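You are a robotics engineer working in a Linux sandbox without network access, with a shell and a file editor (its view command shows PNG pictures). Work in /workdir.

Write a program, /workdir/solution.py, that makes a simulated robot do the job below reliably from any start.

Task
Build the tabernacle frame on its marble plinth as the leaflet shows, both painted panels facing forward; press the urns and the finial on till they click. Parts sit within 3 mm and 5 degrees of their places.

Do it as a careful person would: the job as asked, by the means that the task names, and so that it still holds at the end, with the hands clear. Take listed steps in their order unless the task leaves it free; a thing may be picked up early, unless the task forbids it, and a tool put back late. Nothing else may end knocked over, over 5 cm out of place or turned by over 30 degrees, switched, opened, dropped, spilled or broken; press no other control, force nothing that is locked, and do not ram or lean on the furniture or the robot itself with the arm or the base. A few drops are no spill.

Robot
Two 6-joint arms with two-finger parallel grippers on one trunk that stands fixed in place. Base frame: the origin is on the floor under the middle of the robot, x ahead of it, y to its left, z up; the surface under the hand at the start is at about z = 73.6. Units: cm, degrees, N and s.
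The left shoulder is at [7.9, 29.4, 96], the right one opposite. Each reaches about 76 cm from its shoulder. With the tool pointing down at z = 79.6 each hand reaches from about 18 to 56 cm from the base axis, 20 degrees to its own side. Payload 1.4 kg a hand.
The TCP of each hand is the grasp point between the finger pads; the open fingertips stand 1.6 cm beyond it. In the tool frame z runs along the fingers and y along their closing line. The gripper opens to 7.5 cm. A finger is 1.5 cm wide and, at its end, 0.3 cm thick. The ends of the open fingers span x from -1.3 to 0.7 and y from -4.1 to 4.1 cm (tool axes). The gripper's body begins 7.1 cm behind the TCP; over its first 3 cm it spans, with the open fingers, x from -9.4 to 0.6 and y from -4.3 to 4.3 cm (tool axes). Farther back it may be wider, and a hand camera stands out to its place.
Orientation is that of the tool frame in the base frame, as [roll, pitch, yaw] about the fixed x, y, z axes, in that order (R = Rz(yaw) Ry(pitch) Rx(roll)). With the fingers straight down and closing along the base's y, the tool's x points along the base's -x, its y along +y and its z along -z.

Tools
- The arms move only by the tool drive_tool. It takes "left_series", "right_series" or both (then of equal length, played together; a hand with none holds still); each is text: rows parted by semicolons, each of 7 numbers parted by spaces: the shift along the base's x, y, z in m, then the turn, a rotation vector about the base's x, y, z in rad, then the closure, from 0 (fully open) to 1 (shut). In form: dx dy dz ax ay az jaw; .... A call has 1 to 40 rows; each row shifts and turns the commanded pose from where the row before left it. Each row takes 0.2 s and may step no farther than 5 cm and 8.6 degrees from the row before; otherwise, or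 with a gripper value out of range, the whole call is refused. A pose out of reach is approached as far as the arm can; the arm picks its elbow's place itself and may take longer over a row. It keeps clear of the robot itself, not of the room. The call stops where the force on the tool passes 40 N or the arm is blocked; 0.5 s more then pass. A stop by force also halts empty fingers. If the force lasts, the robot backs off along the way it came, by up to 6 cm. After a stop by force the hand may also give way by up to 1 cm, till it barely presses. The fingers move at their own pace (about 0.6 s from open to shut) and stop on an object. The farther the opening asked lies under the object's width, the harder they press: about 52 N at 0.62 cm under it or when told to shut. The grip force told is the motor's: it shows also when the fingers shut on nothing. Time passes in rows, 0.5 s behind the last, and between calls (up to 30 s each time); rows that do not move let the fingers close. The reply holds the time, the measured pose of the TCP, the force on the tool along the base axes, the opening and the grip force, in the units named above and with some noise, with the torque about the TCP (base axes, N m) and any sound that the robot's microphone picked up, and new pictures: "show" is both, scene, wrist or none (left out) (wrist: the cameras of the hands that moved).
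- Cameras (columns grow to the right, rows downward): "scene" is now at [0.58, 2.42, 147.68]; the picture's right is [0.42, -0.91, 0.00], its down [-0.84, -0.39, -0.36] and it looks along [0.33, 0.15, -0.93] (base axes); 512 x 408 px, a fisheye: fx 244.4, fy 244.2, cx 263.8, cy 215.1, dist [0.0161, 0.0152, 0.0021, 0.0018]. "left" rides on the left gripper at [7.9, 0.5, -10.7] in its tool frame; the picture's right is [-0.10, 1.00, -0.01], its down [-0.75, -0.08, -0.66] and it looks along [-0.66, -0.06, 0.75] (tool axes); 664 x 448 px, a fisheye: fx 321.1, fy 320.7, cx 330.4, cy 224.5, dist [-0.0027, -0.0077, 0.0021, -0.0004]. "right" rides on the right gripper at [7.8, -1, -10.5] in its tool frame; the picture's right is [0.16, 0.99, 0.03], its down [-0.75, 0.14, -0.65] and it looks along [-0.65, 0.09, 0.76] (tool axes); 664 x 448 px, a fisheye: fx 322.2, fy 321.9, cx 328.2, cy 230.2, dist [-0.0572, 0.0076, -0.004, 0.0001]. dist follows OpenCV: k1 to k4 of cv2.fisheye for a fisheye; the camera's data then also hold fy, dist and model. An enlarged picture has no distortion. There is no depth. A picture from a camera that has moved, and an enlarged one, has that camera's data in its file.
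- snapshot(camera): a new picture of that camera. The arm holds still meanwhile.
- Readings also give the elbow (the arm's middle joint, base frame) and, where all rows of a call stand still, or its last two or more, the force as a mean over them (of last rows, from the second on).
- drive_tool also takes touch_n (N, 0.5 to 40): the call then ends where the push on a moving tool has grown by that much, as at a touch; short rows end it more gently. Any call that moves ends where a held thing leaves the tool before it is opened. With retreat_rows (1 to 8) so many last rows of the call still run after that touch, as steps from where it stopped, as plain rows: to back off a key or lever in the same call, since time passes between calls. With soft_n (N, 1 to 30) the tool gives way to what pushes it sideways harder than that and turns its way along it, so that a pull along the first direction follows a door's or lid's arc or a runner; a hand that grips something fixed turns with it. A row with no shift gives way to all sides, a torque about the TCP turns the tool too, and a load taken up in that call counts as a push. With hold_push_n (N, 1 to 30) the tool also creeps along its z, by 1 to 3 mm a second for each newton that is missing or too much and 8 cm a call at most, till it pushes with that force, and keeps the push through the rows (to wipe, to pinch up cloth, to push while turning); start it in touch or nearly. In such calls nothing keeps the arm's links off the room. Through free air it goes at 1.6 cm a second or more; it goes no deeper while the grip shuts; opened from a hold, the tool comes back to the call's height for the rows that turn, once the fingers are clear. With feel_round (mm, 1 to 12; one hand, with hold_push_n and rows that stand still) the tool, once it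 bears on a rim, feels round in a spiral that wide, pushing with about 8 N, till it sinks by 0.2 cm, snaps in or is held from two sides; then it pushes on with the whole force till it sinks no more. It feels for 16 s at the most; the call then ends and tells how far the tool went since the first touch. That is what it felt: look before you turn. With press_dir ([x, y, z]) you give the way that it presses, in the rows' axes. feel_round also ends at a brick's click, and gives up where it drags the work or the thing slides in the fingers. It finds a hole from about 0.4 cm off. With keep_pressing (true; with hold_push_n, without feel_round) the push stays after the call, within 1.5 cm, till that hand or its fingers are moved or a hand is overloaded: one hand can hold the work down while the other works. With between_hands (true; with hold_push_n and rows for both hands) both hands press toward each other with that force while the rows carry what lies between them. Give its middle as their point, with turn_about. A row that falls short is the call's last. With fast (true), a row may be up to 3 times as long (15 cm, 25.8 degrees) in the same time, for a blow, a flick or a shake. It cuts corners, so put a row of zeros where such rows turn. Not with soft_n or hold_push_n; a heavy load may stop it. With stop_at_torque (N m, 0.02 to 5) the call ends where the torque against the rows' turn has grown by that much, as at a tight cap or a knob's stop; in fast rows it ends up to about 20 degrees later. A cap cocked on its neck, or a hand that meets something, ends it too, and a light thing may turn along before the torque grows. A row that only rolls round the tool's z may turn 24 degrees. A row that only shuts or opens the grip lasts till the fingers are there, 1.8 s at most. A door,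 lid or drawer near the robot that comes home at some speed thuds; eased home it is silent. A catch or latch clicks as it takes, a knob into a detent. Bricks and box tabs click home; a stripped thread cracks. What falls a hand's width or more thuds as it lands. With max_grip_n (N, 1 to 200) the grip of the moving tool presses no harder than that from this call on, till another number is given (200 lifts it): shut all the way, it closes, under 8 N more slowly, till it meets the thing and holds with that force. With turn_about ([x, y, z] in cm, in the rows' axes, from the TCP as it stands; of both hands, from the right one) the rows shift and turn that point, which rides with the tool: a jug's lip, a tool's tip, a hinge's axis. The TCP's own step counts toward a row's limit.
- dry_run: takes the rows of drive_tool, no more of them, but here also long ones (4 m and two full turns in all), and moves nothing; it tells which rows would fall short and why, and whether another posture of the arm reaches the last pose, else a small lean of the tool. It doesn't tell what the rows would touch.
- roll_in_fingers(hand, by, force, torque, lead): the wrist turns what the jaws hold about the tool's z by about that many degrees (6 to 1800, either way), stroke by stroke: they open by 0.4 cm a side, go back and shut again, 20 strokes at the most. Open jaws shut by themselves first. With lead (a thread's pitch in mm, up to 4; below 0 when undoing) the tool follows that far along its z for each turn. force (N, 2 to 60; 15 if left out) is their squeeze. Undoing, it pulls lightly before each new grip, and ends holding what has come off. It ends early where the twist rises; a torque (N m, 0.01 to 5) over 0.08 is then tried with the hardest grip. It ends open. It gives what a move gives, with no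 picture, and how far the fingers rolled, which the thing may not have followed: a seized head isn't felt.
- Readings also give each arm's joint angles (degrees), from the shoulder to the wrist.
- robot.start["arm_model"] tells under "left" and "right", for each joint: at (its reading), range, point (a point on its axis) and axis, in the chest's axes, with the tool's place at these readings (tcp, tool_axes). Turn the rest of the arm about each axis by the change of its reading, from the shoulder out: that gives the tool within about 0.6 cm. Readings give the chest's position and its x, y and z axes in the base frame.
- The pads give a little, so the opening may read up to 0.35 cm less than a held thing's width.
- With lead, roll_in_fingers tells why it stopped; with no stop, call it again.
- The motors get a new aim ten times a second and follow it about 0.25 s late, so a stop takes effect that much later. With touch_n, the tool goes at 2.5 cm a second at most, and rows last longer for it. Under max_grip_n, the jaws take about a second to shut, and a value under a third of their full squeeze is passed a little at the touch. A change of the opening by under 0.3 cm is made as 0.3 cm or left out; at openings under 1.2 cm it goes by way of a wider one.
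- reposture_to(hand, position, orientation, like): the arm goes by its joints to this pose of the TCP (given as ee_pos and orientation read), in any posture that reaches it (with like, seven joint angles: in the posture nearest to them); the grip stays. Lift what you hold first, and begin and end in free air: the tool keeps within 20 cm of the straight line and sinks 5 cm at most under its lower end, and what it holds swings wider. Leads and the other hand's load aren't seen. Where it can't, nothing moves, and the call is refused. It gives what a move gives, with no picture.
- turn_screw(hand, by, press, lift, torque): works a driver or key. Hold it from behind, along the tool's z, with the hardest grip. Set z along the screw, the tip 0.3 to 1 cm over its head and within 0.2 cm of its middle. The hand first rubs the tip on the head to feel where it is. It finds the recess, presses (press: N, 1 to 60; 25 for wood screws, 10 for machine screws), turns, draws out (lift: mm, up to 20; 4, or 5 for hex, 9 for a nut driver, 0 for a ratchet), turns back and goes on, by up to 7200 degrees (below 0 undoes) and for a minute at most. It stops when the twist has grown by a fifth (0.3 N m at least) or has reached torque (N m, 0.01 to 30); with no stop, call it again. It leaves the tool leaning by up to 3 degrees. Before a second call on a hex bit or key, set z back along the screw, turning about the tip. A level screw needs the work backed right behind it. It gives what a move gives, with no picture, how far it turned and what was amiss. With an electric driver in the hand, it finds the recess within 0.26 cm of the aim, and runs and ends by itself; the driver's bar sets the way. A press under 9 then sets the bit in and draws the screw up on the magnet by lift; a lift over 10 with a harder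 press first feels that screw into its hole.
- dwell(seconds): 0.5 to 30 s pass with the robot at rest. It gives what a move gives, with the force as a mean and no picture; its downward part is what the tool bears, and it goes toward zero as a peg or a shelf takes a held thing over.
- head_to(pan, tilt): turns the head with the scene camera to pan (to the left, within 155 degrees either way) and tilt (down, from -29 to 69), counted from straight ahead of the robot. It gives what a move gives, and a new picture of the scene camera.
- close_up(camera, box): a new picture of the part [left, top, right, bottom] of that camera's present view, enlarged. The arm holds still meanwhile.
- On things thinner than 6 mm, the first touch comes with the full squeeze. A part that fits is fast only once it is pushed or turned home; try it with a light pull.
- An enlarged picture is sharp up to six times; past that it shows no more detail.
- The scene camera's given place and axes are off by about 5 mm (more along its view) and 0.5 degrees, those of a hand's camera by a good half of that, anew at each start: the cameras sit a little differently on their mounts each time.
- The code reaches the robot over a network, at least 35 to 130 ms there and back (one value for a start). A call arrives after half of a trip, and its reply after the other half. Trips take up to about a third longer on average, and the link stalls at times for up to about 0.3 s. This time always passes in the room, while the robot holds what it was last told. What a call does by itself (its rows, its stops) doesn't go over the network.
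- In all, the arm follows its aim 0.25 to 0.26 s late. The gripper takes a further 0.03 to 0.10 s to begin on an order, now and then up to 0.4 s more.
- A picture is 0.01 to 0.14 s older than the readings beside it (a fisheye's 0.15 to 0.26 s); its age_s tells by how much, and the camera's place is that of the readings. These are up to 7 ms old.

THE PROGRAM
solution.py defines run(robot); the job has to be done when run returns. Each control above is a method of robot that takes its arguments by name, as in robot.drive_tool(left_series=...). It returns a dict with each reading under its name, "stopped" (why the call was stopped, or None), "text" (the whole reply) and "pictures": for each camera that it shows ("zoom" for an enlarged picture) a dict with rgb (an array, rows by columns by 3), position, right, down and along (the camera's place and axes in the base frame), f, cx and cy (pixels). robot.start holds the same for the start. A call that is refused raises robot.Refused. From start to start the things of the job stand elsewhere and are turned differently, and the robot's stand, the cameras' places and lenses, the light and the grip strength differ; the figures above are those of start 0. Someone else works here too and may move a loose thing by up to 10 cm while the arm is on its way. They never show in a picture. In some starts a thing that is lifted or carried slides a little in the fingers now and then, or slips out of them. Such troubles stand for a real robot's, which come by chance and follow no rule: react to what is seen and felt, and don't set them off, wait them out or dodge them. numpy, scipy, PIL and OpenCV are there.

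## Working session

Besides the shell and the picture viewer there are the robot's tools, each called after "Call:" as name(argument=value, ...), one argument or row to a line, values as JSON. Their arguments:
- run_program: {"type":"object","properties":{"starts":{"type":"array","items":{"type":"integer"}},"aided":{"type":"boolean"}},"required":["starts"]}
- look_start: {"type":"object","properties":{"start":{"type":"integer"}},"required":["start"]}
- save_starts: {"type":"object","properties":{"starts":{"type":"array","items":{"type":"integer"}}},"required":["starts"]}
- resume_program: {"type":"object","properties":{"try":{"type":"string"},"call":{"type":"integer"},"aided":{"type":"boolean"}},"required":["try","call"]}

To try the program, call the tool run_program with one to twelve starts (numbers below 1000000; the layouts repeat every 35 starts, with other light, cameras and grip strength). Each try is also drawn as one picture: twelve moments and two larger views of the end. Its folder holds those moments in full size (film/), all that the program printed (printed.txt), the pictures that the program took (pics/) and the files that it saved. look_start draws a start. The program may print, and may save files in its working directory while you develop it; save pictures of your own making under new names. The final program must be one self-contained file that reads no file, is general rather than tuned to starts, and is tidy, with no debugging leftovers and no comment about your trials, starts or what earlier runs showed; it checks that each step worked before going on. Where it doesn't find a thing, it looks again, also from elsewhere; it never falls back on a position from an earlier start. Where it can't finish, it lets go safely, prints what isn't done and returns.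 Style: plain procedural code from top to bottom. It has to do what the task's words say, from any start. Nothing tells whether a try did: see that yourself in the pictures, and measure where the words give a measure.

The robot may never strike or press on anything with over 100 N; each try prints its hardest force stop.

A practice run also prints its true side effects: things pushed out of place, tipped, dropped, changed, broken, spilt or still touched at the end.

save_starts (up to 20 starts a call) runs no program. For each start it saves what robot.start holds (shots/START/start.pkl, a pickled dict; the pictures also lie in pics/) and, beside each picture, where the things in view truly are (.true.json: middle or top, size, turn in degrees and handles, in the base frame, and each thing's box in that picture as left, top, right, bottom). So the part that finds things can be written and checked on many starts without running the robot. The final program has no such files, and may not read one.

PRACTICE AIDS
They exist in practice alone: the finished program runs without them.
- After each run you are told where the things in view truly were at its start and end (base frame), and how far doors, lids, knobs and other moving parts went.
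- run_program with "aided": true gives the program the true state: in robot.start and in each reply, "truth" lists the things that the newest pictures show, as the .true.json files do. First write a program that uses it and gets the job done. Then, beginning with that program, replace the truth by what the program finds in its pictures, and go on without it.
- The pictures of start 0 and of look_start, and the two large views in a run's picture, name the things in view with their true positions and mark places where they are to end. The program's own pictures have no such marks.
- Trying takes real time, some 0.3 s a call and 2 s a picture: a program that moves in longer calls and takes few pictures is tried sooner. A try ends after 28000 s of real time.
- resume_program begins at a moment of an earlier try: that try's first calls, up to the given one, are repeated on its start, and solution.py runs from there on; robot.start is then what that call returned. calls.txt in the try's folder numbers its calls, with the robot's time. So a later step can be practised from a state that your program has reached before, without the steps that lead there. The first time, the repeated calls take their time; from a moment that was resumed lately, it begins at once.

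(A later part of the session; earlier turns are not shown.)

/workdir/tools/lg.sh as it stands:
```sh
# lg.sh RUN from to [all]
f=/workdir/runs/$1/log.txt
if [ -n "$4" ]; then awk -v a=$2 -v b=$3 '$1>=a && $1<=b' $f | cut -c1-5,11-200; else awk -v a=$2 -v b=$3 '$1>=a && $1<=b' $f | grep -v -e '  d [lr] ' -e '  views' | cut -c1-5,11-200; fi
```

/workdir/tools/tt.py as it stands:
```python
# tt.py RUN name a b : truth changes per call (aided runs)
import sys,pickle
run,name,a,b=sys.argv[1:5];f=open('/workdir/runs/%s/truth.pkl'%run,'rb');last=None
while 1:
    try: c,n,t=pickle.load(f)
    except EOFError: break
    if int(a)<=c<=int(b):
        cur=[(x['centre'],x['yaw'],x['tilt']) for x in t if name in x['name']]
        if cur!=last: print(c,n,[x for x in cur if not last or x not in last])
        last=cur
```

Call:
run_program(
  starts=[150,152,153,161,131,172,173],
  aided=true,
)

```text
start 150: the program ran to its end; ended at 1515 s after 791 calls; force stops 0; side effects: none; picture: runs/060_start150/film.png
truly, at the start (base frame, cm): marble plinth middle [47.0, 19.6, 77.1], turned -103.0 degrees; blue pedestal middle [38.2, 18.9, 78.0], turned 9.0 degrees; column base middle [53.2, -28.0, 76.8], turned 39.0 degrees; red column middle [45.9, -10.8, 81.3], turned 46.0 degrees; column capital middle [53.2, -21.6, 76.3], turned 57.0 degrees; blue pedestal middle [35.3, -2.5, 78.0], turned -113.0 degrees; column base middle [62.7, -14.1, 76.8], turned -120.0 degrees; red column middle [45.7, -15.7, 81.3], turned -58.0 degrees; column capital middle [51.3, -0.9, 76.3], turned -10.0 degrees; blue apron panel middle [56.8, 17.3, 77.3], turned 87.0 degrees; gilt sill middle [31.0, 23.7, 76.1], turned 91.0 degrees; landscape panel middle [56.7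, -15.6, 81.9], turned 152.0 degrees; blue frieze middle [38.8, 55.3, 77.6], turned -73.0 degrees; gilt cornice middle [52.0, 51.6, 76.4], turned 108.0 degrees; gilt pediment middle [63.7, 50.9, 77.7], turned 23.0 degrees; gilt urn middle [34.6, 9.8, 76.7], turned -136.0 degrees
truly, at the end (base frame, cm): marble plinth middle [47.0, 19.6, 77.1], turned -103.0 degrees; column base middle [48.7, 26.8, 82.8], turned 162.0 degrees; red column middle [48.7, 26.8, 88.8], turned 131.0 degrees; column base middle [45.4, 12.5, 82.8], turned -61.0 degrees; red column middle [45.5, 12.6, 88.8], turned -28.0 degrees; gilt sill middle [47.1, 19.7, 81.0], turned -103.0 degrees; landscape panel middle [47.1, 19.6, 87.2], turned -103.0 degrees; blue frieze middle [47.2, 19.7, 95.6], turned -103.0 degrees; gilt cornice middle [47.2, 19.7, 96.6], turned 77.0 degrees; gilt pediment middle [47.2, 19.7, 98.9], turned -103.0 degrees; gilt urn middle [49.0, 27.5, 98.5], turned -178.0 degrees; gilt urn middle [45.3, 11.8, 98.5], turned -105.0 degrees; red finial middle [47.2, 19.7, 101.7], turned 138.0 degrees

start 152: the program ran to its end; ended at 1399 s after 691 calls; force stops 0; side effects: none; picture: runs/060_start152/film.png
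truly, at the start (base frame, cm): marble plinth middle [43.3, -8.3, 76.1], turned -103.0 degrees; blue pedestal middle [50.8, -22.2, 76.9], turned -120.0 degrees; column base middle [47.5, -29.1, 75.7], turned 31.0 degrees; red column middle [45.5, -35.8, 80.0], turned -24.0 degrees; column capital middle [33.7, -45.8, 75.3], turned 149.0 degrees; blue pedestal middle [21.7, -34.0, 76.4], turned -91.0 degrees; column base middle [55.4, -37.7, 75.7], turned -161.0 degrees; red column middle [44.8, -39.5, 80.0], turned 51.0 degrees; column capital middle [45.1, -48.5, 75.3], turned -2.0 degrees; blue apron panel middle [54.7, -10.3, 76.2], turned 83.0 degrees; gilt sill middle [30.6, -0.9, 75.1], turned -97.0 degrees; landscape panel middle [51.6, -42.1, 80.7], turned 4.0 degrees; blue frieze middle [41.5, 19.0, 76.5], turned 68.0 degrees; gilt cornice middle [50.8, 18.2, 75.4], turned 78.0 degrees; gilt pediment middle [35.2, 24.3, 76.7], turned -121.0 degrees; gilt urn middle [31.5, -25.6, 75.6], turned 169.0 degrees
truly, at the end (base frame, cm): marble plinth middle [43.3, -8.3, 76.1], turned -103.0 degrees; red column middle [44.9, -1.5, 87.2], turned -75.0 degrees; column capital middle [41.7, -15.1, 91.1], turned -13.0 degrees; column base middle [41.7, -15.0, 81.5], turned 22.0 degrees; red column middle [41.7, -15.1, 87.2], turned 80.0 degrees; gilt sill middle [43.3, -8.3, 79.8], turned -103.0 degrees; landscape panel middle [43.3, -8.4, 85.7], turned -103.0 degrees; blue frieze middle [43.3, -8.3, 93.7], turned 77.0 degrees; gilt cornice middle [43.3, -8.3, 94.7], turned 76.0 degrees; gilt pediment middle [43.4, -8.3, 96.8], turned -104.0 degrees; gilt urn middle [41.5, -15.8, 96.4], turned -133.0 degrees; gilt urn middle [45.1, -0.8, 96.4], turned 150.0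 degrees; red finial middle [43.4, -8.3, 99.5], turned 166.0 degrees

start 153: the program ran to its end; ended at 1348 s after 730 calls; force stops 0; side effects: none; picture: runs/060_start153/film.png
truly, at the start (base frame, cm): marble plinth middle [43.1, 8.9, 77.1], turned 2.0 degrees; blue pedestal middle [35.9, -8.9, 77.9], turned -98.0 degrees; column base middle [71.3, -15.6, 76.7], turned 70.0 degrees; red column middle [55.8, -16.4, 81.1], turned 102.0 degrees; column capital middle [53.0, 20.0, 76.3], turned 13.0 degrees; blue pedestal middle [49.0, -40.1, 77.9], turned 68.0 degrees; column base middle [37.5, -4.1, 76.7], turned 10.0 degrees; red column middle [56.9, -25.0, 81.1], turned 118.0 degrees; column capital middle [49.0, -7.4, 76.3], turned -127.0 degrees; blue apron panel middle [60.8, 7.5, 77.2], turned 94.0 degrees; gilt sill middle [50.8, 34.8, 76.1], turned -88.0 degrees; landscape panel middle [64.7, -21.8, 81.8], turned 1.0 degrees; blue frieze middle [42.9, 34.5, 77.5], turned 89.0 degrees; gilt cornice middle [35.4, 26.4, 76.4], turned -89.0 degrees; gilt pediment middle [62.4, 40.0, 77.7], turned 49.0 degrees; gilt urn middle [58.6, -2.9, 76.6], turned -45.0 degrees
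truly, at the end (base frame, cm): marble plinth middle [43.1, 8.9, 77.1], turned 2.0 degrees; column base middle [36.0, 8.7, 82.7], turned 95.0 degrees; red column middle [36.0, 8.7, 88.6], turned 135.0 degrees; gilt sill middle [43.1, 8.9, 80.9], turned 2.0 degrees; landscape panel middle [43.1, 9.0, 87.0], turned -178.0 degrees; gilt cornice middle [43.1, 8.9, 96.3], turned 2.0 degrees; gilt pediment middle [43.1, 8.9, 98.5], turned 2.0 degrees; gilt urn middle [35.2, 8.7, 98.1], turned 152.0 degrees; gilt urn middle [51.1, 9.2, 98.1], turned -134.0 degrees; red finial middle [43.1, 8.9, 101.3], turned 77.0 degrees

start 161: the program ran to its end; ended at 1504 s after 787 calls; force stops 0; side effects: none; picture: runs/060_start161/film.png
truly, at the start (base frame, cm): marble plinth middle [39.3, 4.0, 76.4], turned -107.0 degrees; blue pedestal middle [36.2, -9.5, 77.3], turned 172.0 degrees; column base middle [51.7, 9.8, 76.1], turned -101.0 degrees; red column middle [49.7, -24.0, 80.4], turned 50.0 degrees; column capital middle [31.9, -30.0, 75.7], turned -127.0 degrees; blue pedestal middle [30.2, -13.8, 77.3], turned -119.0 degrees; column base middle [66.2, -30.3, 76.1], turned 53.0 degrees; red column middle [50.1, -30.4, 80.4], turned 169.0 degrees; column capital middle [55.2, -35.0, 75.7], turned -51.0 degrees; blue apron panel middle [55.6, 3.8, 76.6], turned 93.0 degrees; gilt sill middle [28.2, 36.6, 75.5], turned 89.0 degrees; landscape panel middle [57.3, -28.8, 81.0], turned -180.0 degrees; blue frieze middle [33.9, 18.3, 76.8], turned 174.0 degrees; gilt cornice middle [47.4, 29.4, 75.8], turned 93.0 degrees; gilt pediment middle [54.8, 40.6, 77.0], turned -117.0 degrees; gilt urn middle [58.0, -38.4, 76.0], turned 130.0 degrees
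truly, at the end (base frame, cm): marble plinth middle [39.3, 4.0, 76.4], turned -107.0 degrees; column base middle [41.3, 10.6, 81.8], turned -98.0 degrees; red column middle [41.3, 10.6, 87.6], turned 25.0 degrees; column base middle [37.1, -2.7, 81.8], turned 100.0 degrees; red column middle [37.1, -2.7, 87.6], turned -179.0 degrees; gilt sill middle [39.2, 3.9, 80.1], turned -107.0 degrees; landscape panel middle [39.2, 3.9, 86.0], turned -107.0 degrees; blue frieze middle [39.2, 3.9, 94.0], turned 72.0 degrees; gilt cornice middle [39.2, 3.9, 95.0], turned -108.0 degrees; gilt pediment middle [39.2, 3.9, 97.2], turned 72.0 degrees; gilt urn middle [41.6, 11.2, 96.7], turned 102.0 degrees; gilt urn middle [36.9, -3.4, 96.7], turned -92.0 degrees; red finial middle [39.2, 3.9, 99.8], turned 162.0 degrees

start 131: the program ran to its end; ended at 1343 s after 683 calls; force stops 0; side effects: none; picture: runs/060_start131/film.png
truly, at the start (base frame, cm): marble plinth middle [46.1, 19.2, 76.8], turned -83.0 degrees; blue pedestal middle [38.9, 6.8, 77.6], turned -46.0 degrees; column base middle [26.5, -22.1, 76.4], turned -160.0 degrees; red column middle [47.5, -4.3, 80.8], turned 104.0 degrees; column capital middle [36.6, 18.4, 76.0], turned 173.0 degrees; blue pedestal middle [42.6, 3.0, 77.6], turned 46.0 degrees; red column middle [46.6, -10.5, 80.8], turned 39.0 degrees; column capital middle [41.1, -22.0, 76.0], turned 167.0 degrees; blue apron panel middle [57.8, 19.2, 76.9], turned 85.0 degrees; gilt sill middle [55.3, 45.7, 75.8], turned -96.0 degrees; landscape panel middle [55.5, -11.9, 81.4], turned 85.0 degrees; blue frieze middle [44.4, 46.1, 77.2], turned 82.0 degrees; gilt cornice middle [38.4, 51.9, 76.1], turned 87.0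 degrees; gilt pediment middle [61.8, 47.8, 77.4], turned -110.0 degrees; gilt urn middle [51.5, -9.6, 76.4], turned 137.0 degrees; gilt urn middle [50.4, 6.1, 76.4], turned 103.0 degrees
truly, at the end (base frame, cm): marble plinth middle [46.1, 19.2, 76.8], turned -83.0 degrees; column base middle [45.3, 26.2, 82.3], turned -133.0 degrees; red column middle [45.3, 26.2, 88.1], turned 138.0 degrees; red column middle [47.0, 12.1, 88.1], turned 62.0 degrees; gilt sill middle [46.1, 19.2, 80.5], turned 96.0 degrees; landscape panel middle [46.1, 19.2, 86.5], turned -83.0 degrees; blue frieze middle [46.2, 19.1, 94.7], turned -84.0 degrees; gilt cornice middle [46.1, 19.1, 95.7], turned -84.0 degrees; gilt pediment middle [46.1, 19.1, 97.9], turned 96.0 degrees; gilt urn middle [45.3, 26.9, 97.5], turned 176.0 degrees; gilt urn middle [47.0, 11.4, 97.5], turned -114.0 degrees; red finial middle [46.1, 19.1, 100.6], turned 168.0 degrees

start 172: the program ran to its end; ended at 1414 s after 721 calls; force stops 0; side effects: none; picture: runs/060_start172/film.png
truly, at the start (base frame, cm): marble plinth middle [46.8, -5.0, 76.5], turned -87.0 degrees; blue pedestal middle [34.3, -46.4, 77.4], turned 100.0 degrees; column base middle [37.4, -21.9, 76.2], turned 120.0 degrees; red column middle [45.7, -31.3, 80.5], turned 86.0 degrees; column capital middle [28.6, -29.9, 75.8], turned 98.0 degrees; blue pedestal middle [52.9, -42.7, 77.4], turned -44.0 degrees; column base middle [37.2, -1.8, 76.2], turned 160.0 degrees; red column middle [44.1, -38.3, 80.5], turned -140.0 degrees; column capital middle [54.9, -19.6, 75.8], turned 94.0 degrees; blue apron panel middle [54.3, -2.4, 76.7], turned 74.0 degrees; gilt sill middle [32.1, 7.8, 75.6], turned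 -99.0 degrees; landscape panel middle [52.8, -36.7, 81.2], turned 156.0 degrees; blue frieze middle [37.5, 32.4, 76.9], turned -117.0 degrees; gilt cornice middle [50.6, 31.8, 75.9], turned -148.0 degrees; gilt pediment middle [61.2, 27.0, 77.1], turned -90.0 degrees; gilt urn middle [32.5, -8.1, 76.1], turned -124.0 degrees
truly, at the end (base frame, cm): marble plinth middle [46.8, -5.0, 76.5], turned -87.0 degrees; blue pedestal middle [46.5, 2.0, 79.2], turned -88.0 degrees; column base middle [47.1, -12.0, 82.0], turned -122.0 degrees; red column middle [47.2, -12.0, 87.8], turned 132.0 degrees; column capital middle [46.5, 2.1, 91.7], turned 93.0 degrees; column base middle [46.5, 2.1, 82.0], turned 21.0 degrees; red column middle [46.5, 2.1, 87.8], turned -133.0 degrees; column capital middle [47.2, -12.0, 91.7], turned -178.0 degrees; gilt sill middle [46.8, -5.0, 80.3], turned -87.0 degrees; landscape panel middle [46.8, -5.0, 86.2], turned -87.0 degrees; blue frieze middle [46.8, -4.9, 94.3], turned 93.0 degrees; gilt cornice middle [46.9, -4.9, 95.3], turned 93.0 degrees; gilt pediment middle [46.9, -4.9, 97.5], turned -87.0 degrees; gilt urn middle [46.5, 2.8, 97.1], turned 77.0 degrees; gilt urn middle [47.2, -12.7, 97.1], turned -147.0 degrees; red finial middle [46.9, -4.9, 100.2], turned 59.0 degrees

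start 173: the program ran to its end; ended at 1439 s after 742 calls; force stops 0; side effects: none; picture: runs/060_start173/film.png
truly, at the start (base frame, cm): marble plinth middle [52.9, 8.4, 76.5], turned -93.0 degrees; blue pedestal middle [36.4, -23.2, 77.4], turned 53.0 degrees; column base middle [37.6, 0.7, 76.1], turned 8.0 degrees; red column middle [49.6, -15.5, 80.6], turned 127.0 degrees; column capital middle [44.6, -39.7, 75.7], turned -130.0 degrees; blue pedestal middle [30.6, -14.9, 77.4], turned -42.0 degrees; column base middle [32.2, -3.5, 76.1], turned -112.0 degrees; red column middle [51.8, -25.4, 80.6], turned -116.0 degrees; column capital middle [35.5, 20.0, 75.7], turned 167.0 degrees; blue apron panel middle [59.3, 9.8, 76.7], turned 89.0 degrees; gilt sill middle [54.5, 42.8, 75.5], turned 67.0 degrees; landscape panel middle [60.4, -23.0, 81.3], turned -172.0 degrees; blue frieze middle [43.7, 37.5, 76.9], turned 79.0 degrees; gilt cornice middle [35.1, 40.4, 75.8], turned -87.0 degrees; gilt pediment middle [68.2, 40.8, 77.1], turned 107.0 degrees; gilt urn middle [58.4, -5.0, 76.1], turned 127.0 degrees
truly, at the end (base frame, cm): marble plinth middle [52.9, 8.4, 76.5], turned -93.0 degrees; column base middle [52.5, 1.2, 82.2], turned 12.0 degrees; red column middle [53.4, 15.8, 88.2], turned 151.0 degrees; blue pedestal middle [53.3, 15.8, 79.3], turned -3.0 degrees; column base middle [53.4, 15.8, 82.2], turned -93.0 degrees; red column middle [52.5, 1.2, 88.2], turned -111.0 degrees; column capital middle [53.4, 15.8, 92.2], turned -94.0 degrees; gilt sill middle [52.9, 8.5, 80.4], turned -93.0 degrees; landscape panel middle [52.9, 8.5, 86.6], turned -93.0 degrees; blue frieze middle [52.9, 8.5, 95.0], turned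 87.0 degrees; gilt cornice middle [52.9, 8.5, 96.0], turned 87.0 degrees; gilt pediment middle [52.9, 8.6, 98.3], turned 87.0 degrees; gilt urn middle [52.5, 0.4, 97.9], turned -137.0 degrees; gilt urn middle [53.4, 16.6, 97.9], turned 160.0 degrees; red finial middle [52.9, 8.6, 101.1], turned 149.0 degrees
```

```bash
cd /workdir && python tools/sum.py 060 2>&1 | cut -c1-250 | head -70; python tools/fin.py 060 2>&1 | cut -c1-250 | head -60
```

```text
060_start131: {12 miss base} {51 miss base} {53 miss } apron/l pedes/l pedes/l~ sill/l base/l {223 miss } +lands/r base/r {283 miss } colum/l colum/l lands/l(357 m0.98 s0.4) capit/l capit/l friez/l corni/l pedim/l finia/l <575 snap> P12 urn/r <622 sn
   [683 The frame is built.] 
  END 683 1693s open []
060_start150: {12 miss } apron/l pedes/l pedes/l~* sill/l* +base/r base/l {245 miss } base/rp
   [260 Setback: the fingers missed the base] {276 miss } +lands/r base/r~ {336 miss } colum/l colum/r lands/l capit/l capit/r friez/l corni/lp pedim/lp +finia/r {627 miss finial}
   [627 Setback: a part is not where it was] {637 miss } finia/r <676 snap> P15 +urn/l urn/l <736 snap> P12 urn/r <776 snap> P9 {791 miss }
   [791 The frame is built.] 
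  END 791 1900s open []
060_start152: {12 miss pedestal, urn} {48 miss pedestal, urn} {50 miss } apron/r pedes/r~~ pedes/r sill/r base/r {217 miss } base/rp~ {260 miss } colum/r colum/r +lands/r lands/r capit/r capit/r friez/r corni/l pedim/r finia/r <571 snap> P15 urn/r***
   [691 The frame is built.] 
  END 691 1778s open []
060_start153: {12 miss } apron/l pedes/l~~ pedes/r sill/l base/l {204 miss } +lands/r +colum/r base/rp {294 miss } colum/r colum/r +lands/r lands/l capit/l* capit/l~* friez/l* corni/l pedim/l finia/l <627 snap> P12 urn/r <671 snap> P9 urn/r <715 snap
   [730 The frame is built.] 
  END 730 1667s open []
060_start161: {12 miss } +apron/l apron/r {68 miss } apron/r pedes/l(112 m0.95 s0.5) pedes/r sill/l base/l {225 miss } +lands/r +base/r
   [259 Setback: the fingers missed the base] {274 miss } +base/r {277 miss } base/r {311 miss } colum/r colum/r lands/r capit/r capit/r friez/l corni/l pedim/l finia/r <598 snap> P12 +urn/r urn/l********* <729 snap> P15 urn/r <772 snap> P12 {787 mis
   [787 The frame is built.] 
  END 787 1940s open []
060_start172: {12 miss } +apron/r apron/l*** +finia/l pedes/r(169 m0.93 s0.3)~*~*~ pedes/rp sill/r base/l {294 miss } base/r {334 miss } colum/r colum/r lands/r* capit/l capit/r* friez/l corni/l pedim/lp finia/l(590 m0.63 s0.1) <620 snap> P9 urn/l <6
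   [721 The frame is built.] 
  END 721 1727s open []
060_start173: {12 miss } +apron/l(63 m0.99 s0.3) apron/l pedes/l pedes/r sill/l~ base/l {238 miss } base/l {275 miss } colum/l colum/r lands/r capit/l capit/r friez/lp +corni/l corni/lp pedim/lp +finia/r finia/l <614 snap> P9 urn/r <659 snap> P18 +ur
   [742 The frame is built.] 
  END 742 1743s open []
060_start131 683 faces -83.0 -83.0  15
060_start150 791 faces -103.0 -103.0 frie@791:0.22/0/0 corn@791:0.22/0/0 pedi@791:0.22/0/0 15
060_start152 691 faces -103.0 -103.0  15
060_start153 730 faces -178.0 -178.0 capi@730:0.10/-2/0 15
060_start161 787 faces -107.0 -107.0 capi@786:0.17/-1/0 fini@720:0.14/0/0 17
060_start172 721 faces -87.0 -87.0  15
060_start173 742 faces -93.0 -93.0 capi@742:0.09/-3/0 15
```

```bash
cd /workdir && cp -r src src_bak060 && cd tools && bash lg.sh 060_start161 630 730 | cut -c1-200 | head -90
```

```text
 630    look left [  6.  15. 140.  17.  44. -76.] m0.85 d0.04 a0.07
 632    look left [ 13.  22. 141.   3.  44. -68.] m0.90 d0.07 a0.10
 637    look left [ 14.  15. 140.  11.  45. -66.] m0.84 d0.05 a0.04
 638    held urn m0.92 [ 0.   -0.02  0.05] [-0.16 -0.41 -0.15] w 2.03
 641    look left [ 6. 19. 89. 68. 49. 98.] m0.85 d0.03 a0.22
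 642    held urn m0.81 [-0. -0. -0.] [0. 0. 0.] w 2.03
 644    look left [  6.  19.  95.  62.  49. 100.] m0.85 d0.14 a0.11
 645    held urn m0.84 [-0.  0.  0.] [0. 0. 0.] w 2.03
 647    look left [  7.  19.  95.  61.  50. 100.] m0.84 d0.07 a0.10
 648    held urn m0.85 [ 0. -0. -0.] [-0.  0. -0.] w 2.03
 648      hov [ 0.01 -0.08  0.  ] [-0.08 -0.1   0.08] [0.1 0.3 0. ] sight -80
 650    look left [  7.  19.  96.  61.  49. 100.] m0.87 d0.09 a0.10
 651    held urn m0.87 [ 0.  0. -0.] [-0.  0. -0.] w 2.03
 651      hov [ 0.01 -0.08  0.  ] [ 0.   -0.06  0.02] [-0.1  0.1 -0. ] sight -80
 652      low 0.03 [ 0.34 -0.44  0.82] [-1.4 -1.1 -0.1] [3. 1. 4.]
 655    look left [  7.  19.  95.  61.  49. 100.] m0.85 d0.08 a0.10
 656    held urn m0.88 [ 0. -0.  0.] [0. 0. 0.] w 2.03
 656      hov [ 0.04 -0.24  0.  ] [ 0.02  0.07 -0.08] [-0.1  0.3  0.1] sight -80
 657      low 0.03 [ 0.36 -0.51  0.81] [-1.5 -0.8  0. ] [3. 1. 3.]
 660    look left [  6.  19.  95.  61.  49. 100.] m0.86 d0.09 a0.09
 661    held urn m0.90 [-0.  0.  0.] [0. 0. 0.] w 2.03
 661      hov [ 0.16 -0.05  0.  ] [-0.04 -0.05  0.21] [-0.3  0.1 -0. ] sight -80
 662      low 0.03 [ 0.41 -0.39  0.82] [-1.4 -1.  -0.1] [2. 1. 4.]
 665    look left [  6.  19.  96.  61.  50. 100.] m0.86 d0.13 a0.08
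 666    held urn m0.87 [ 0.  0. -0.] [ 0.  0. -0.] w 2.03
 666      hov [-0.01  0.08  0.  ] [-0.11  0.03 -0.07] [ 0.  -0.2  0.2] sight -80
 668    look left [ 6. 19. 95. 61. 50. 99.] m0.84 d0.13 a0.07
 669    held urn m0.89 [ 0. -0. -0.] [-0.  0. -0.] w 2.03
 669      hov [-0.01  0.08  0.  ] [-0.04 -0.06 -0.23] [ 0.1  0.4 -0.1] sight -80
 670      low 0.03 [ 0.29 -0.23  0.78] [-0.8 -0.9 -0.2] [2. 1. 4.]
 673    look left [  7.  19.  96.  61.  50. 100.] m0.85 d0.08 a0.08
 674    held urn m0.87 [ 0. -0. -0.] [ 0. -0.  0.] w 2.03
 674      hov [-0.13 -0.1   0.  ] [-0.06 -0.03  0.1 ] [0.  0.2 0.1] sight -80
 675      low 0.03 [ 0.1  -0.35  0.82] [-1.  -0.9  0. ] [ 2. -0.  4.]
 678    look left [  7.  19.  96.  61.  49. 100.] m0.84 d0.12 a0.09
 679    held urn m0.88 [ 0.  0. -0.] [-0.  0. -0.] w 2.03
 679      hov [ 0.07 -0.39  0.  ] [-0.04  0.16 -0.1 ] [-0.1  0.   0.2] sight -80
 681    look left [  7.  20.  95.  61.  49. 100.] m0.82 d0.09 a0.05
 682    held urn m0.90 [ 0. -0.  0.] [-0.  0.  0.] w 2.03
 682      hov [ 0.07 -0.39  0.  ] [0.01 0.05 0.09] [-0.1  0.2 -0. ] sight -80
 683      low 0.03 [ 0.39 -0.71  0.85] [-1.5 -0.9 -0.2] [2. 1. 4.]
 686    look left [  7.  20.  95.  61.  49. 100.] m0.83 d0.11 a0.07
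 687    held urn m0.84 [ 0. -0. -0.] [-0. -0. -0.] w 2.03
 687      hov [ 0.2  -0.21  0.  ] [-0.01 -0.   -0.01] [-0.3 -0.1  0.1] sight -80
 688      low 0.03 [ 0.38 -0.45  0.81] [-1.4 -1.2  0. ] [1. 0. 4.]
 691    look left [  7.  19.  96.  61.  49. 100.] m0.84 d0.12 a0.03
 692    held urn m0.89 [0. 0. 0.] [-0. -0. -0.] w 2.03
 692      hov [-0.12 -0.26  0.  ] [-0.17 -0.02 -0.09] [-0.   0.3  0. ] sight -80
 694    look left [  7.  19.  95.  61.  50. 100.] m0.86 d0.09 a0.04
 695    held urn m0.89 [ 0.01 -0.   -0.08] [-0.11  0.44 -0.1 ] w 2.03
 695      hov [-0.12 -0.26  0.  ] [-0.06  0.08  0.05] [-0.4  0.3 -0. ] sight -80
 697    look left [  7.  19.  96.  61.  50. 100.] m0.87 d0.14 a0.05
 698    held urn m0.84 [-0. -0. -0.] [ 0. -0.  0.] w 2.03
 698      hov [-0.12 -0.26  0.  ] [-0.13 -0.01 -0.05] [-0.2  0.3  0. ] sight -80
 700    look left [  7.  19.  95.  61.  50. 100.] m0.84 d0.13 a0.05
 701    held urn m0.86 [-0. -0. -0.] [ 0. -0.  0.] w 2.03
 701      hov [-0.12 -0.26  0.  ] [-0.03  0.04  0.02] [-0.2  0.3  0.1] sight -80
 702      low 0.03 [ 0.16 -0.52  0.86] [-1.3 -1.  -0. ] [-1.  1.  3.]
 705    look left [ 6. 19. 95. 62. 50. 99.] m0.87 d0.14 a0.03
 706    held urn m0.90 [-0.  0.  0.] [ 0. -0.  0.] w 2.03
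 706      hov [-0.04  0.24  0.  ] [-0.05  0.04 -0.11] [ 0.   0.1 -0. ] sight -80
 707      low 0.03 [0.22 0.02 0.8 ] [-1.  -1.  -0.1] [2. 1. 3.]
 710    look left [ 6. 20. 94. 62. 50. 99.] m0.83 d0.12 a0.07
 711    held urn m0.89 [ 0. -0.  0.] [-0. -0. -0.] w 2.03
 711      hov [0.14 0.11 0.  ] [-0.06 -0.03  0.14] [-0.1  0.1 -0. ] sight -80
 712      low 0.03 [0.11 0.04 0.17] [-0.1 -0.2 -0. ] [ 0. -0.  2.]
 717    look left [ 3. 20. 89. 70. 50. 95.] m0.84 d0.08 a0.19
 718     seen [0.7  0.64 0.55 0.65] [ 0.1  -0.01  0.05] [-0.04  0.59  0.  ] 1 1
 718  dump press urn
 721    look left [ 23.  21.  67.  78.  73. -48.] m0.77 d0.12 a0.08
 726      press 6 [ 0.07  0.03 -0.15] [0.  0.2 0. ] [ 3.1 -1.   8.1]
 727      press 9 [ 0.07  0.02 -0.26] [ 0.1  0.3 -0.1] [-1.2  0.4  9.4]
 728      press 12 [ 0.08  0.05 -0.34] [-0.   0.4 -0. ] [-0.3  0.4 13.2]
 729     ! None ['heard: snap']
 729      press 15 [ 0.04  0.05 -0.48] [ 0.1  0.2 -0.1] [ 0.4 -0.1 17. ]
```

```bash
cd /workdir/tools && bash lg.sh 060_start150 245 262 all | cut -c1-220 | head -40; bash lg.sh 060_start161 243 278 all | cut -c1-220 | head -50; python tt.py 060_start150 base 245 280;  python tt.py 060_start161 base 240 280
```

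```text
 245    find [] [] missing []
 245  dump base
 245  == base 45 right True w0.8 tilt 35 35
 247        d r F 59 [ 32.96  11.44 -53.38] miss [-0.06 -0.06 -0.06] 0.8 [ 0.  0. -1.] [  31.   71.   40.   62.  125. -111.] 
 248    look right [  31.   71.   40.   62.  125. -111.] m0.93 d0.16 a0.30
 249        d r F 8 [ 1.81 -1.73 -3.24] miss [-0.05  0.07  0.46] 0.5 [1. 1. 0.] [  29.   77.   36.   59.  125. -113.] 
 250        d r F 4 [ 0.05 -0.07 -0.46] miss [-0.02  0.03 -0.25] 0.1 [-7. -4.  1.] [  29.   78.   35.   59.  125. -113.] 
 251    look right [  29.   78.   35.   59.  125. -113.] m0.71 d0.39 a0.65
 252        d r F 4 [ 0.06 -0.53 -0.13] miss [-0.1   0.11 -0.34] 0.5 [ 7.  5. -1.] [  28.   78.   37.   58.  125. -114.] 
 253        d r F 4 [ 0.1  -0.11  0.34] miss [-0.05 -0.12 -0.19] 0.2 [ 6.  5. -2.] [  28.   77.   38.   57.  126. -114.] 
 254        d r F 4 [0.05 0.12 0.19] miss [ 0.17 -0.03  0.42] 0.3 [-5. -3.  1.] [  28.   77.   37.   58.  126. -114.] 
 255        d r F 3 [0. 0. 0.] miss [ 0.09 -0.02  0.1 ] 0.2 [-5. -3.  1.] [  28.   77.   37.   58.  126. -114.] 
 256        d r F 5 [-0.26  0.05 -0.99] miss [ 0.27 -0.02  0.27] 0.7 [7. 6. 0.] [  28.   77.   37.   56.  126. -114.] 
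 257        d r F 4 [-0.27  0.02 -0.27] miss [ 0.15 -0.03  0.39] 0.4 [-5. -3.  1.] [  28.   78.   36.   58.  126. -114.] 
 258        d r F 4 [-0.15  0.03 -0.39] miss [0.14 0.05 0.25] 0.5 [2. 1. 2.] [  28.   78.   37.   57.  126. -114.] 
 259        d r F 3 [0. 0. 0.] miss [-0.15 -0.03 -0.34] 0.3 [1. 2. 1.] [  28.   77.   38.   56.  126. -114.] 
 260        d r F 3 [0. 0. 0.] miss [0. 0. 0.] 0.0 [4. 3. 1.] [  28.   77.   38.   56.  126. -114.] 
 260  >> Setback: the fingers missed the base
 261        d r F 4 [ 0. -0.  0.] miss [0. 0. 0.] 0.0 [4. 3. 1.] [  28.   77.   38.   56.  126. -114.] 
 262        d r F 4 [ 0. -0.  0.] miss [0. 0. 0.] 0.0 [4. 3. 1.] [  28.   77.   38.   56.  126. -114.] 
 243        d r F 7 [-0.35  0.11 -3.83] miss [-0.13  0.01  0.12] 0.3 [0. 0. 3.] [ -3.  18. 120.  21.  91.   0.] 
 244        d r T 7 [ 0.    0.   -0.91] miss [ 0.17 -0.03  0.72] 0.4 [-3.  0.  8.] [ -3.  18. 120.  20.  91.  -0.] 
 245        d r F 4 [ 0.17 -0.03  0.72] miss [ 0.01 -0.04  0.05] 0.3 [0. 0. 2.] [ -3.  18. 120.  20.  91.  -1.] 
 246        d r F 3 [0. 0. 0.] miss [0.01 0.07 0.02] 0.1 [-1. -0.  1.] [ -3.  18. 120.  20.  91.  -0.] 
 247        d r F 3 [0. 0. 0.] miss [ 0.04  0.02 -0.24] 0.2 [-0.  0.  1.] [ -3.  19. 120.  20.  91.  -0.] 
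 248        d r F 12 [-1.16 -0.03  4.4 ] miss [-0.16  0.07 -0.42] 0.3 [ 0.  0. -2.] [ -3.  12. 118.  28.  91.  -0.] 
 249    look right [ -3.  12. 118.  29.  91.  -1.] m0.83 d0.05 a0.08
 249  dump base
 249  == base 51 right False w2.8 tilt 29 28
 250        d r F 29 [22.09  1.9  -4.89] miss [ 0.24 -0.1   0.49] 0.7 [-4.  0.  1.] [-2. 54. 64. 30. 91. 31.] 
 251    look right [-2. 54. 64. 30. 91. 31.] m0.67 d0.12 a0.12
 252        d r F 4 [-0.29  0.34 -0.51] miss [ 0.03 -0.15  0.11] 0.1 [ 3. -0.  0.] [-2. 54. 65. 30. 91. 32.] 
 253        d r F 8 [ 1.94  0.2  -3.7 ] miss [-0.18  0.17 -0.11] 0.3 [-9. -0.  1.] [-2. 63. 57. 29. 91. 32.] 
 254    look right [-2. 63. 57. 30. 91. 32.] m0.81 d0.08 a0.07
 255        d r F 4 [ 0.37 -0.17 -0.23] miss [0.19 0.08 0.16] 0.2 [-1. -0.  0.] [-2. 64. 55. 30. 91. 32.] 
 256        d r F 4 [-0.19 -0.08 -0.16] miss [ 0.02  0.01 -0.25] 0.1 [1. 0. 2.] [-2. 64. 56. 29. 91. 32.] 
 257        d r F 4 [-0.02 -0.01  0.25] miss [ 0.01 -0.   -0.22] 0.1 [ 4.  0. -0.] [-2. 64. 56. 29. 91. 32.] 
 258        d r F 3 [0. 0. 0.] miss [-0.07  0.03  0.36] 0.1 [-2.  0.  0.] [-2. 64. 56. 30. 91. 32.] 
 259        d r F 3 [0. 0. 0.] miss [0. 0. 0.] 0.0 [-5.  0.  0.] [-2. 64. 56. 30. 91. 32.] 
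 259  >> Setback: the fingers missed the base
 260        d r F 4 [-0.  0.  0.] miss [ 0. -0.  0.] 0.0 [-4.  0.  0.] [-2. 64. 56. 30. 91. 32.] 
 261        d r F 4 [-0.  0.  0.] miss [ 0. -0.  0.] 0.0 [-4. -0.  1.] [-2. 64. 56. 30. 91. 32.] 
 262        d r F 3 [0. 0. 0.] miss [0.12 0.02 0.  ] 0.4 [2. 0. 0.] [-2. 64. 56. 29. 91. 32.] 
 263        d r F 3 [0. 0. 0.] miss [-0.05 -0.02 -0.01] 0.1 [-1.  0.  0.] [-2. 64. 56. 29. 91. 32.] 
 264        d r F 12 [-1.77 -0.34  4.15] miss [-0.07  0.13 -0.58] 0.6 [ 8.  0. -1.] [-2. 56. 63. 31. 91. 32.] 
 265        d r F 31 [-35.92   6.16  54.25] miss [ 0.21 -0.01  0.41] 0.3 [ 1. -1. -0.] [ 15. -34.  74.  50.  90.   0.] 
 274    find [] [] missing []
 274  dump base
 274  == base 53 right False w2.8 tilt 49 43
 276        d r F 44 [ 35.99  -2.37 -55.35] miss [-0.04 -0.3   0.29] 0.5 [ 1.  0. -0.] [ 13.  61.  61.  28. 134.  35.] 
 277    look right [ 13.  61.  61.  28. 134.  35.] m0.83 d0.12 a0.11
 277    find ['base'] [('base', 0.73, 0)] missing []
 277  dump base
 277  == base 12 right True w2.8 tilt 35 35
 278        d r F 36 [ 0.46 -4.25 -0.21] miss [-0.08  0.2   0.22] 1.0 [1. 0. 2.] [ -2.  54.  70.  20.  83. -12.] 
245 close_up [([48.7, 26.7, 82.8], 162.0, 0), ([62.7, -14.1, 76.8], -120.0, 0)]
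252 drive_tool [([62.7, -14.2, 76.8], -121.0, 0)]
253 drive_tool [([62.7, -14.4, 76.8], -121.0, 0)]
256 drive_tool [([62.6, -14.5, 76.8], -122.0, 0)]
257 drive_tool [([62.6, -14.6, 76.8], -122.0, 0)]
259 drive_tool [([63.8, -15.1, 76.8], -85.0, 0)]
263 drive_tool [([63.9, -15.1, 76.8], -85.0, 0)]
264 drive_tool [([63.9, -15.1, 76.8], -86.0, 0)]
240 drive_tool [([41.3, 10.6, 81.8], -98.0, 0), ([66.2, -30.3, 76.1], 53.0, 0)]
258 drive_tool [([67.0, -30.4, 76.1], 72.0, 0)]
263 drive_tool [([67.0, -30.4, 76.1], 71.0, 0)]
```

```bash
cd /workdir && cat src/00_head.py src/10_geom.py src/20_shapes.py src/25_kit.py
```

```text
"""Build the tabernacle frame on its plinth with two soft arms.

Lengths are in cm and angles in degrees. A pose is a 4 x 4 matrix in the base frame.
"""
import itertools
import re

import cv2
import numpy as np
from scipy import ndimage
from scipy.optimize import least_squares
from scipy.sparse.csgraph import dijkstra
from scipy.spatial import ConvexHull, cKDTree
from scipy.spatial.distance import cdist
from scipy.spatial.transform import Rotation


# ---------------------------------------------------------------- poses

X, Y, Z = np.eye(3)
inverse = np.linalg.inv


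def length(v):
    return np.sqrt(dot(v, v))


def unit(v):
    return v / np.maximum(length(v), 1e-12)[..., None]


def dot(a, b):
    return np.einsum('...k,...k->...', a, b)


def pose(axes, position):
    matrix = np.eye(4)
    matrix[:3, :3], matrix[:3, 3] = axes, position
    return matrix


def shift(offset):
    return pose(np.eye(3), offset)


def turn(vector, about=np.zeros(3)):
    """Rotation by a rotation vector in degrees, about a point."""
    axes = Rotation.from_rotvec(vector, degrees=True).as_matrix()
    return pose(axes, about - axes @ about)


def turn_between(start, end):
    return Rotation.from_matrix(end[:3, :3] @ start[:3, :3].T).as_rotvec(degrees=True)


def moved(matrix, points):
    return np.asarray(points, float) @ matrix[:3, :3].T + matrix[:3, 3]


def angle(a, b):
    return np.degrees(np.arccos(np.clip(dot(unit(a), unit(b)), -1, 1)))


def heading(v):
    return np.degrees(np.arctan2(v[..., 1], v[..., 0]))


def compass(count):
    a = np.arange(count) * 2 * np.pi / count
    return np.stack([np.cos(a), np.sin(a), 0 * a], -1)


def spaced(a, b, step):
    """Points along a segment, none of them on its ends."""
    count = int(length(b - a) / step) + 1
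    return a + ((np.arange(count) + 0.5) / count)[:, None] * (b - a)


# ---------------------------------------------------------------- shapes
# A shape is made of convex solids (they hide and they collide), edge samples (point, tangent,
# the two faces' normals, bevel), flank samples of turned surfaces (centre, radius, normal)
# and skin samples (point, normal, paint).

GOLD, BLUE, RED, MARBLE, SKY, PLAIN = range(6)
EDGE_STEP, SKIN_STEP = 0.22, 0.55


def table(*columns):
    """Samples from columns that hold a row for each sample or one row for all."""
    columns = [np.atleast_2d(np.asarray(c, float)) for c in columns]
    return np.hstack([np.broadcast_to(c, (len(columns[0]), c.shape[1])) for c in columns])


def piece(solids=(), edges=(), skin=(), patches=()):
    return {'solids': list(solids), 'edges': list(edges), 'flanks': [], 'skin': list(skin), 'patches': list(patches)}


def edge(a, b, first, second, bevel=0.0):
    inset = bevel * (first + second) / (1 + first @ second)
    along = unit(b - a)
    return table(spaced(a + bevel * along, b - bevel * along, EDGE_STEP) - inset, along, first, second, bevel)


def face_skin(corners, normal, paint):
    if paint == PLAIN:
        return np.zeros((0, 7))
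    u = unit(corners[1] - corners[0])
    frame = np.stack([u, np.cross(normal, u)])
    flat = (corners - corners[0]) @ frame.T
    lines = [spaced(flat.min(0)[[k]], flat.max(0)[[k]], SKIN_STEP)[:, 0] for k in range(2)]
    grid = np.stack(np.meshgrid(*lines), -1).reshape(-1, 2)
    sides = ConvexHull(flat).equations
    grid = grid[(grid @ sides[:, :2].T + sides[:, 2]).max(1) < 0]
    return table(corners[0] + grid @ frame, normal, paint)


def prism(outline, sweep, paint, bevel):
    """A convex outline, anticlockwise about the vector along which it is swept."""
    low, axis = np.array(outline, float), unit(sweep)
    normals = unit(np.cross(np.roll(low, -1, 0) - low, axis))
    edges, skin = [], [face_skin(low, -axis, paint), face_skin(low + sweep, axis, paint)]
    for k, (a, b) in enumerate(zip(low, np.roll(low, -1, 0))):
        edges += [edge(a, b, normals[k], -axis, bevel), edge(a + sweep, b + sweep, normals[k], axis, bevel),
                  edge(a, a + sweep, normals[k - 1], normals[k], bevel)]
        skin.append(face_skin(np.array([a, b, b + sweep, a + sweep]), normals[k], paint))
    corners = np.vstack([low, low + sweep])
    return piece([corners - 0.3 * bevel * np.sign(corners - corners.mean(0))], edges, skin=skin)


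def rectangle(long, wide, z, x=0.0, y=0.0):
    return np.array([[x + i * long / 2, y + j * wide / 2, z] for i, j in ((-1, -1), (1, -1), (1, 1), (-1, 1))])


def block(long, wide, foot, top, paint, bevel=0.0, x=0.0, y=0.0):
    return prism(rectangle(long, wide, foot, x, y), (top - foot) * Z, paint, bevel)


def rim(centre, radius, first, second):
    """A circular edge; the faces' normals are given as (outward, upward)."""
    out = compass(max(12, int(2 * np.pi * radius / EDGE_STEP)))
    return table(centre + radius * out, np.cross(Z, out), first[0] * out + first[1] * Z,
                 second[0] * out + second[1] * Z, 0)


def turned(profile, paint, x=0.0):
    """A solid of revolution from (radius, height) pairs, foot first."""
    profile = np.array(profile, float)
    normals = np.vstack([[0, -1], unit(np.diff(profile, axis=0))[:, ::-1] * [1, -1], [0, 1]])
    made, out = piece(), compass(12)
    for k, (radius, z) in enumerate(profile):
        if normals[k] @ normals[k + 1] < 0.75:
            made['edges'].append(rim(x * X + z * Z, radius, normals[k], normals[k + 1]))
    for a, b, normal in zip(profile, profile[1:], normals[1:]):
        made['solids'].append(np.vstack([x * X + z * Z + radius * out for radius, z in (a, b)]))
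        made['flanks'] += [table(x * X + z * Z, radius, normal) for radius, z in spaced(a, b, EDGE_STEP * 0.7)]
        made['skin'] += [table(x * X + z * Z + radius * out, normal[0] * out + normal[1] * Z, paint)
                         for radius, z in spaced(a, b, SKIN_STEP)]
    return made


def marking(corners, normal, paint=PLAIN):
    """A convex patch on a face."""
    corners = np.array(corners, float)
    bounds = ConvexHull(np.vstack([corners - 0.05 * normal, corners + 0.05 * normal])).equations
    return piece(edges=[edge(a, b, normal, normal) for a, b in zip(corners, np.roll(corners, -1, 0))],
                 patches=[(bounds, paint)])


def bore(radius, z, x=0.0, up=1):
    return piece(edges=[rim(x * X + z * Z, radius, (0, up), (0, up))])


def shape(pieces, scale=1.0):
    def joined(key, width, lengths):
        rows = np.vstack([np.zeros((0, width))] + [r for p in pieces for r in p[key]])
        rows[:, lengths] *= scale
        return rows

    solids = [s * scale for p in pieces for s in p['solids']]
    planes = [np.unique(ConvexHull(s).equations.round(5), axis=0) for s in solids]
    most, corners = max(map(len, planes)), np.vstack(solids)
    low, high = corners.min(0), corners.max(0)
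    middle, skin = (low + high) / 2, joined('skin', 7, [0, 1, 2])
    for bounds, paint in (patch for p in pieces for patch in p['patches']):
        skin[(skin[:, :3] / scale @ bounds[:, :3].T + bounds[:, 3]).max(1) < 0, 6] = paint
    return {'planes': np.array([p[np.arange(most) % len(p)] for p in planes]),
            'boxes': np.array([[s.min(0), s.max(0)] for s in solids]),
            'corners': corners, 'middle': middle, 'size': high - low, 'radius': length(corners - middle).max(),
            'edges': joined('edges', 13, [0, 1, 2, 12]), 'flanks': joined('flanks', 6, [0, 1, 2, 3]), 'skin': skin}


# ---------------------------------------------------------------- the kit
# Nominal sizes. Each part's origin is the middle of its foot, x runs along the frame, -y is the front.

ENDS = (-1, 1)
SPAN, URN_SPAN, TENON_SPAN, HOLE = 7.5, 8.3, 3.4, 0.44


def peg(foot, top, x=0.0):
    return turned([(0.4, foot), (0.4, top - 0.265), (0.245, top)], PLAIN, x)


def painting(wide, forward, foot, top, paint):
    corners = [(end * wide / 2, -forward, z) for end, z in ((-1, foot), (1, foot), (1, top), (-1, top))]
    return piece(patches=marking(corners, -Y, paint)['patches'])


def kit_pieces():
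    gable = [(6.4, 0), (6.4, 0.7), (1.05, 3.6), (-1.05, 3.6), (-6.4, 0.7), (-6.4, 0)]
    field = [(4.72, 0.63), (0.3, 2.95), (-0.3, 2.95), (-4.72, 0.63)]
    return {
        'plinth': [block(22, 7.5, 0, 2, MARBLE, 0.05), marking(rectangle(10.94, 0.87, 2), Z)]
        + [block(1.25, 1.25, 2, 3.2, PLAIN, 0.12, end * SPAN) for end in ENDS],
        'landscape': [block(10.6, 1, 0, 13.1, GOLD, 0.05), painting(9.6, 0.5, 2.5, 12.6, PLAIN),
                      painting(8.6, 0.5, 10.2, 12.2, SKY)],
        'sill': [block(20.6, 5.2, 0, 1.2, GOLD, 0.1), marking(rectangle(10.84, 1.19, 1.2), Z)]
        + [bore(HOLE, 1.2, end * SPAN) for end in ENDS] + [bore(HOLE, 0, end * SPAN, -1) for end in ENDS],
        'cornice': [block(21.4, 5.6, 0, 1, GOLD, 0.1)]
        + [block(0.8, 0.8, 1, 1.8, PLAIN, 0.12, end * TENON_SPAN) for end in ENDS]
        + [bore(HOLE, 1, end * URN_SPAN) for end in ENDS] + [bore(HOLE, 0, end * URN_SPAN, -1) for end in ENDS],
        'frieze': [block(19, 3.8, 0, 2.2, BLUE, 0.1)] + [peg(2.2, 4.1, end * URN_SPAN) for end in ENDS]
        + [bore(HOLE, 0, end * SPAN, -1) for end in ENDS] + [painting(19, end * 1.9, 0, 2.2, PLAIN) for end in ENDS],
        'pediment': [prism([(x, 1.2, z) for x, z in gable], -2.4 * Y, GOLD, 0.08), peg(3.6, 4.5)]
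        + [marking([(x, end * 1.21, z) for x, z in field], end * Y, BLUE) for end in ENDS],
        'apron': [block(10.8, 0.8, 0, 3.55, GOLD, 0.05), painting(10.4, 0.4, 0.2, 3.35, BLUE)],
        'column': [turned([(1.06, 0), (0.92, 9.2)], RED), peg(9.2, 11.7), bore(HOLE, 0, up=-1)],
        'pedestal': [block(3.8, 3.8, 0, 3, BLUE, 0.1), peg(3, 5)]
        + [marking([1.91 * n + 1.5 * Z + 1.15 * v for v in (Z, np.cross(Z, n), -Z, np.cross(n, Z))], n, GOLD)
           for n in compass(4)],
        'capital': [turned([(1.03, 0), (1.03, 0.82)], GOLD), block(3, 3, 0.82, 1.6, GOLD, 0.08),
                    bore(HOLE, 1.6), bore(HOLE, 0, up=-1)],
        'base': [turned([(1.52, 0), (1.52, 0.77), (1.3, 0.91), (1.42, 1.23), (1.28, 1.6)], GOLD), peg(1.6, 2.5),
                 bore(HOLE, 0, up=-1)],
        'urn': [turned([(1.04, 0), (1.04, 0.91), (0.85, 1.2), (1.19, 1.9), (1.19, 2.58), (0.69, 2.89), (0.27, 3.5)],
                       GOLD), bore(0.4, 0, up=-1)],
        'finial': [turned([(0.91, 0), (0.91, 0.97), (1, 1.4), (0.86, 2.09), (0.19, 2.97)], RED), bore(0.4, 0, up=-1)],
    }


# How many there are of each kind, and in how many turns about z it looks the same (0: round).
COUNT = dict(plinth=1, landscape=1, sill=1, cornice=1, frieze=1, pediment=1, apron=1,
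             column=2, pedestal=2, capital=2, base=2, urn=2, finial=1)
FOLDS = dict(plinth=2, landscape=1, sill=2, cornice=2, frieze=2, pediment=2, apron=1,
             column=0, pedestal=4, capital=4, base=0, urn=0, finial=0)

# The turns from upright in which each kind can rest, the likeliest first.
RESTS = dict(plinth=[0 * X], landscape=[0 * X, 90 * X, -90 * X], sill=[0 * X, 180 * X, 90 * X],
             cornice=[0 * X, 90 * X, 162 * X], frieze=[0 * X, 90 * X], pediment=[0 * X, 90 * X],
             apron=[0 * X, 90 * X, -90 * X], column=[0 * X, 91 * Y], pedestal=[0 * X, 90 * Y],
             capital=[0 * X, 180 * Y, 90 * Y], base=[0 * X, 92 * Y, 139 * Y], urn=[86 * Y, 0 * X],
             finial=[86 * Y, 0 * X])

MAT_SIZE, MAT_THICKNESS, MAT_BORDER = np.array([105.7, 53.7]), 0.83, 0.5


def mat_pieces():
    racks = [block(1.31, 0.74, 0, high, PLAIN, 0, x + i * span, y + j * gap)
             for x, y, span, gap, high in ((0, 3.03, 4, 0.84, 1), (32.95, 3.52, 3.8, 0.93, 1.6))
             for i in ENDS for j in ENDS]
    studs = [block(0.6, 0.6, 0, 0.65, PLAIN, 0.15, x, -4.73) for x in (27.47, 34.45)]
    border = marking(rectangle(*MAT_SIZE - 2 * MAT_BORDER, 0), Z)
    return [block(*MAT_SIZE, -MAT_THICKNESS, 0, PLAIN), border], racks + studs


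def bulk(*boxes):
    """A shape that only hides and collides, from boxes given by their ranges in x, y and z."""
    return shape([piece([np.array(list(itertools.product(*box)), float) for box in boxes])])


def furnish(world):
    """Build the shapes at the world's scale, and put the fixtures where the mat is."""
    scale, mat, at = world['scale'], world['mat'], world['mat']['pose']
    world['shapes'] = {kind: shape(pieces, scale) for kind, pieces in kit_pieces().items()}
    for part in world['parts']:
        part['shape'] = world['shapes'][part['kind']]
    mat['shape'], racks = (shape(pieces, scale) for pieces in mat_pieces())
    mat['shape']['edges'] = mat['shape']['edges'][::7]
    world['racks'] = {'shape': racks, 'pose': at}
    wedge = [(x, y, z) for x in (-21.1, 21.1) for y, z in ((-0.2, 0), (16.5, 0), (14.8, 26.6), (16.5, 26.6))]
    world['easel'] = {'shape': shape([piece([np.array(wedge)])]), 'pose': at @ shift(7.2 * scale * Y)}
    crossbar = {'shape': bulk(((-10, 17), (-43, 43), (78, 86.3))), 'pose': np.eye(4)}
    world['fixtures'] = [world['racks'], world['easel'], crossbar]
    world['table'] = {'shape': bulk(((-150, 150), (-45, 90), (-20, -MAT_THICKNESS * scale))), 'pose': at}
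    left, rear, right = -MAT_SIZE[0] * scale / 2 - 10, MAT_SIZE[1] * scale / 2 + 4, world['wall'] * scale
    beyond = [((right, 150), (-120, 60), (-20, 150)), ((-100, 100), (rear, 90), (-20, 150)),
              ((-150, left), (0, 60), (-20, 40)), ((-150, left), (-45, 0), (-20, 4))]
    mast = {'shape': bulk(((-14, 0), (-6, 6), (80, 160)), ((-14, 7), (-9, 9), (138, 160))), 'pose': np.eye(4)}
    world['room'] = [world['table'], mast] + [{'shape': bulk(box), 'pose': at} for box in beyond]


def rescale(world, ratio):
    """Grow the world about the scene camera, which sees no difference."""
    eye = world['scene']['pose'][:3, 3]
    for item in world['parts'] + [world['mat']] + [seen for arm in world['arms'] for seen in arm['sightings']]:
        item['pose'] = shift((ratio - 1) * (item['pose'][:3, 3] - eye)) @ item['pose']
    world['scale'] *= ratio
    furnish(world)


def blockers(world):
    return world['parts'] + world['fixtures'] + [world['mat']]


def beyond_mat(world, points):
    """How far outside the mat's ends and its long sides the points lie."""
    return np.abs(moved(inverse(world['mat']['pose']), points)[..., :2]) - MAT_SIZE * world['scale'] / 2


def settled(world, form, axes, place):
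    """The pose of a shape let down with its middle over a place, till it touches the mat or the table."""
    at = pose(axes, place - axes @ form['middle'])
    points = moved(at, np.vstack([form['corners'], form['skin'][:, :3]]))
    floor = world['mat']['pose'][2, 3] - MAT_THICKNESS * world['scale'] * (beyond_mat(world, points).max(1) > 0)
    return shift((floor - points[:, 2]).max() * Z) @ at
```

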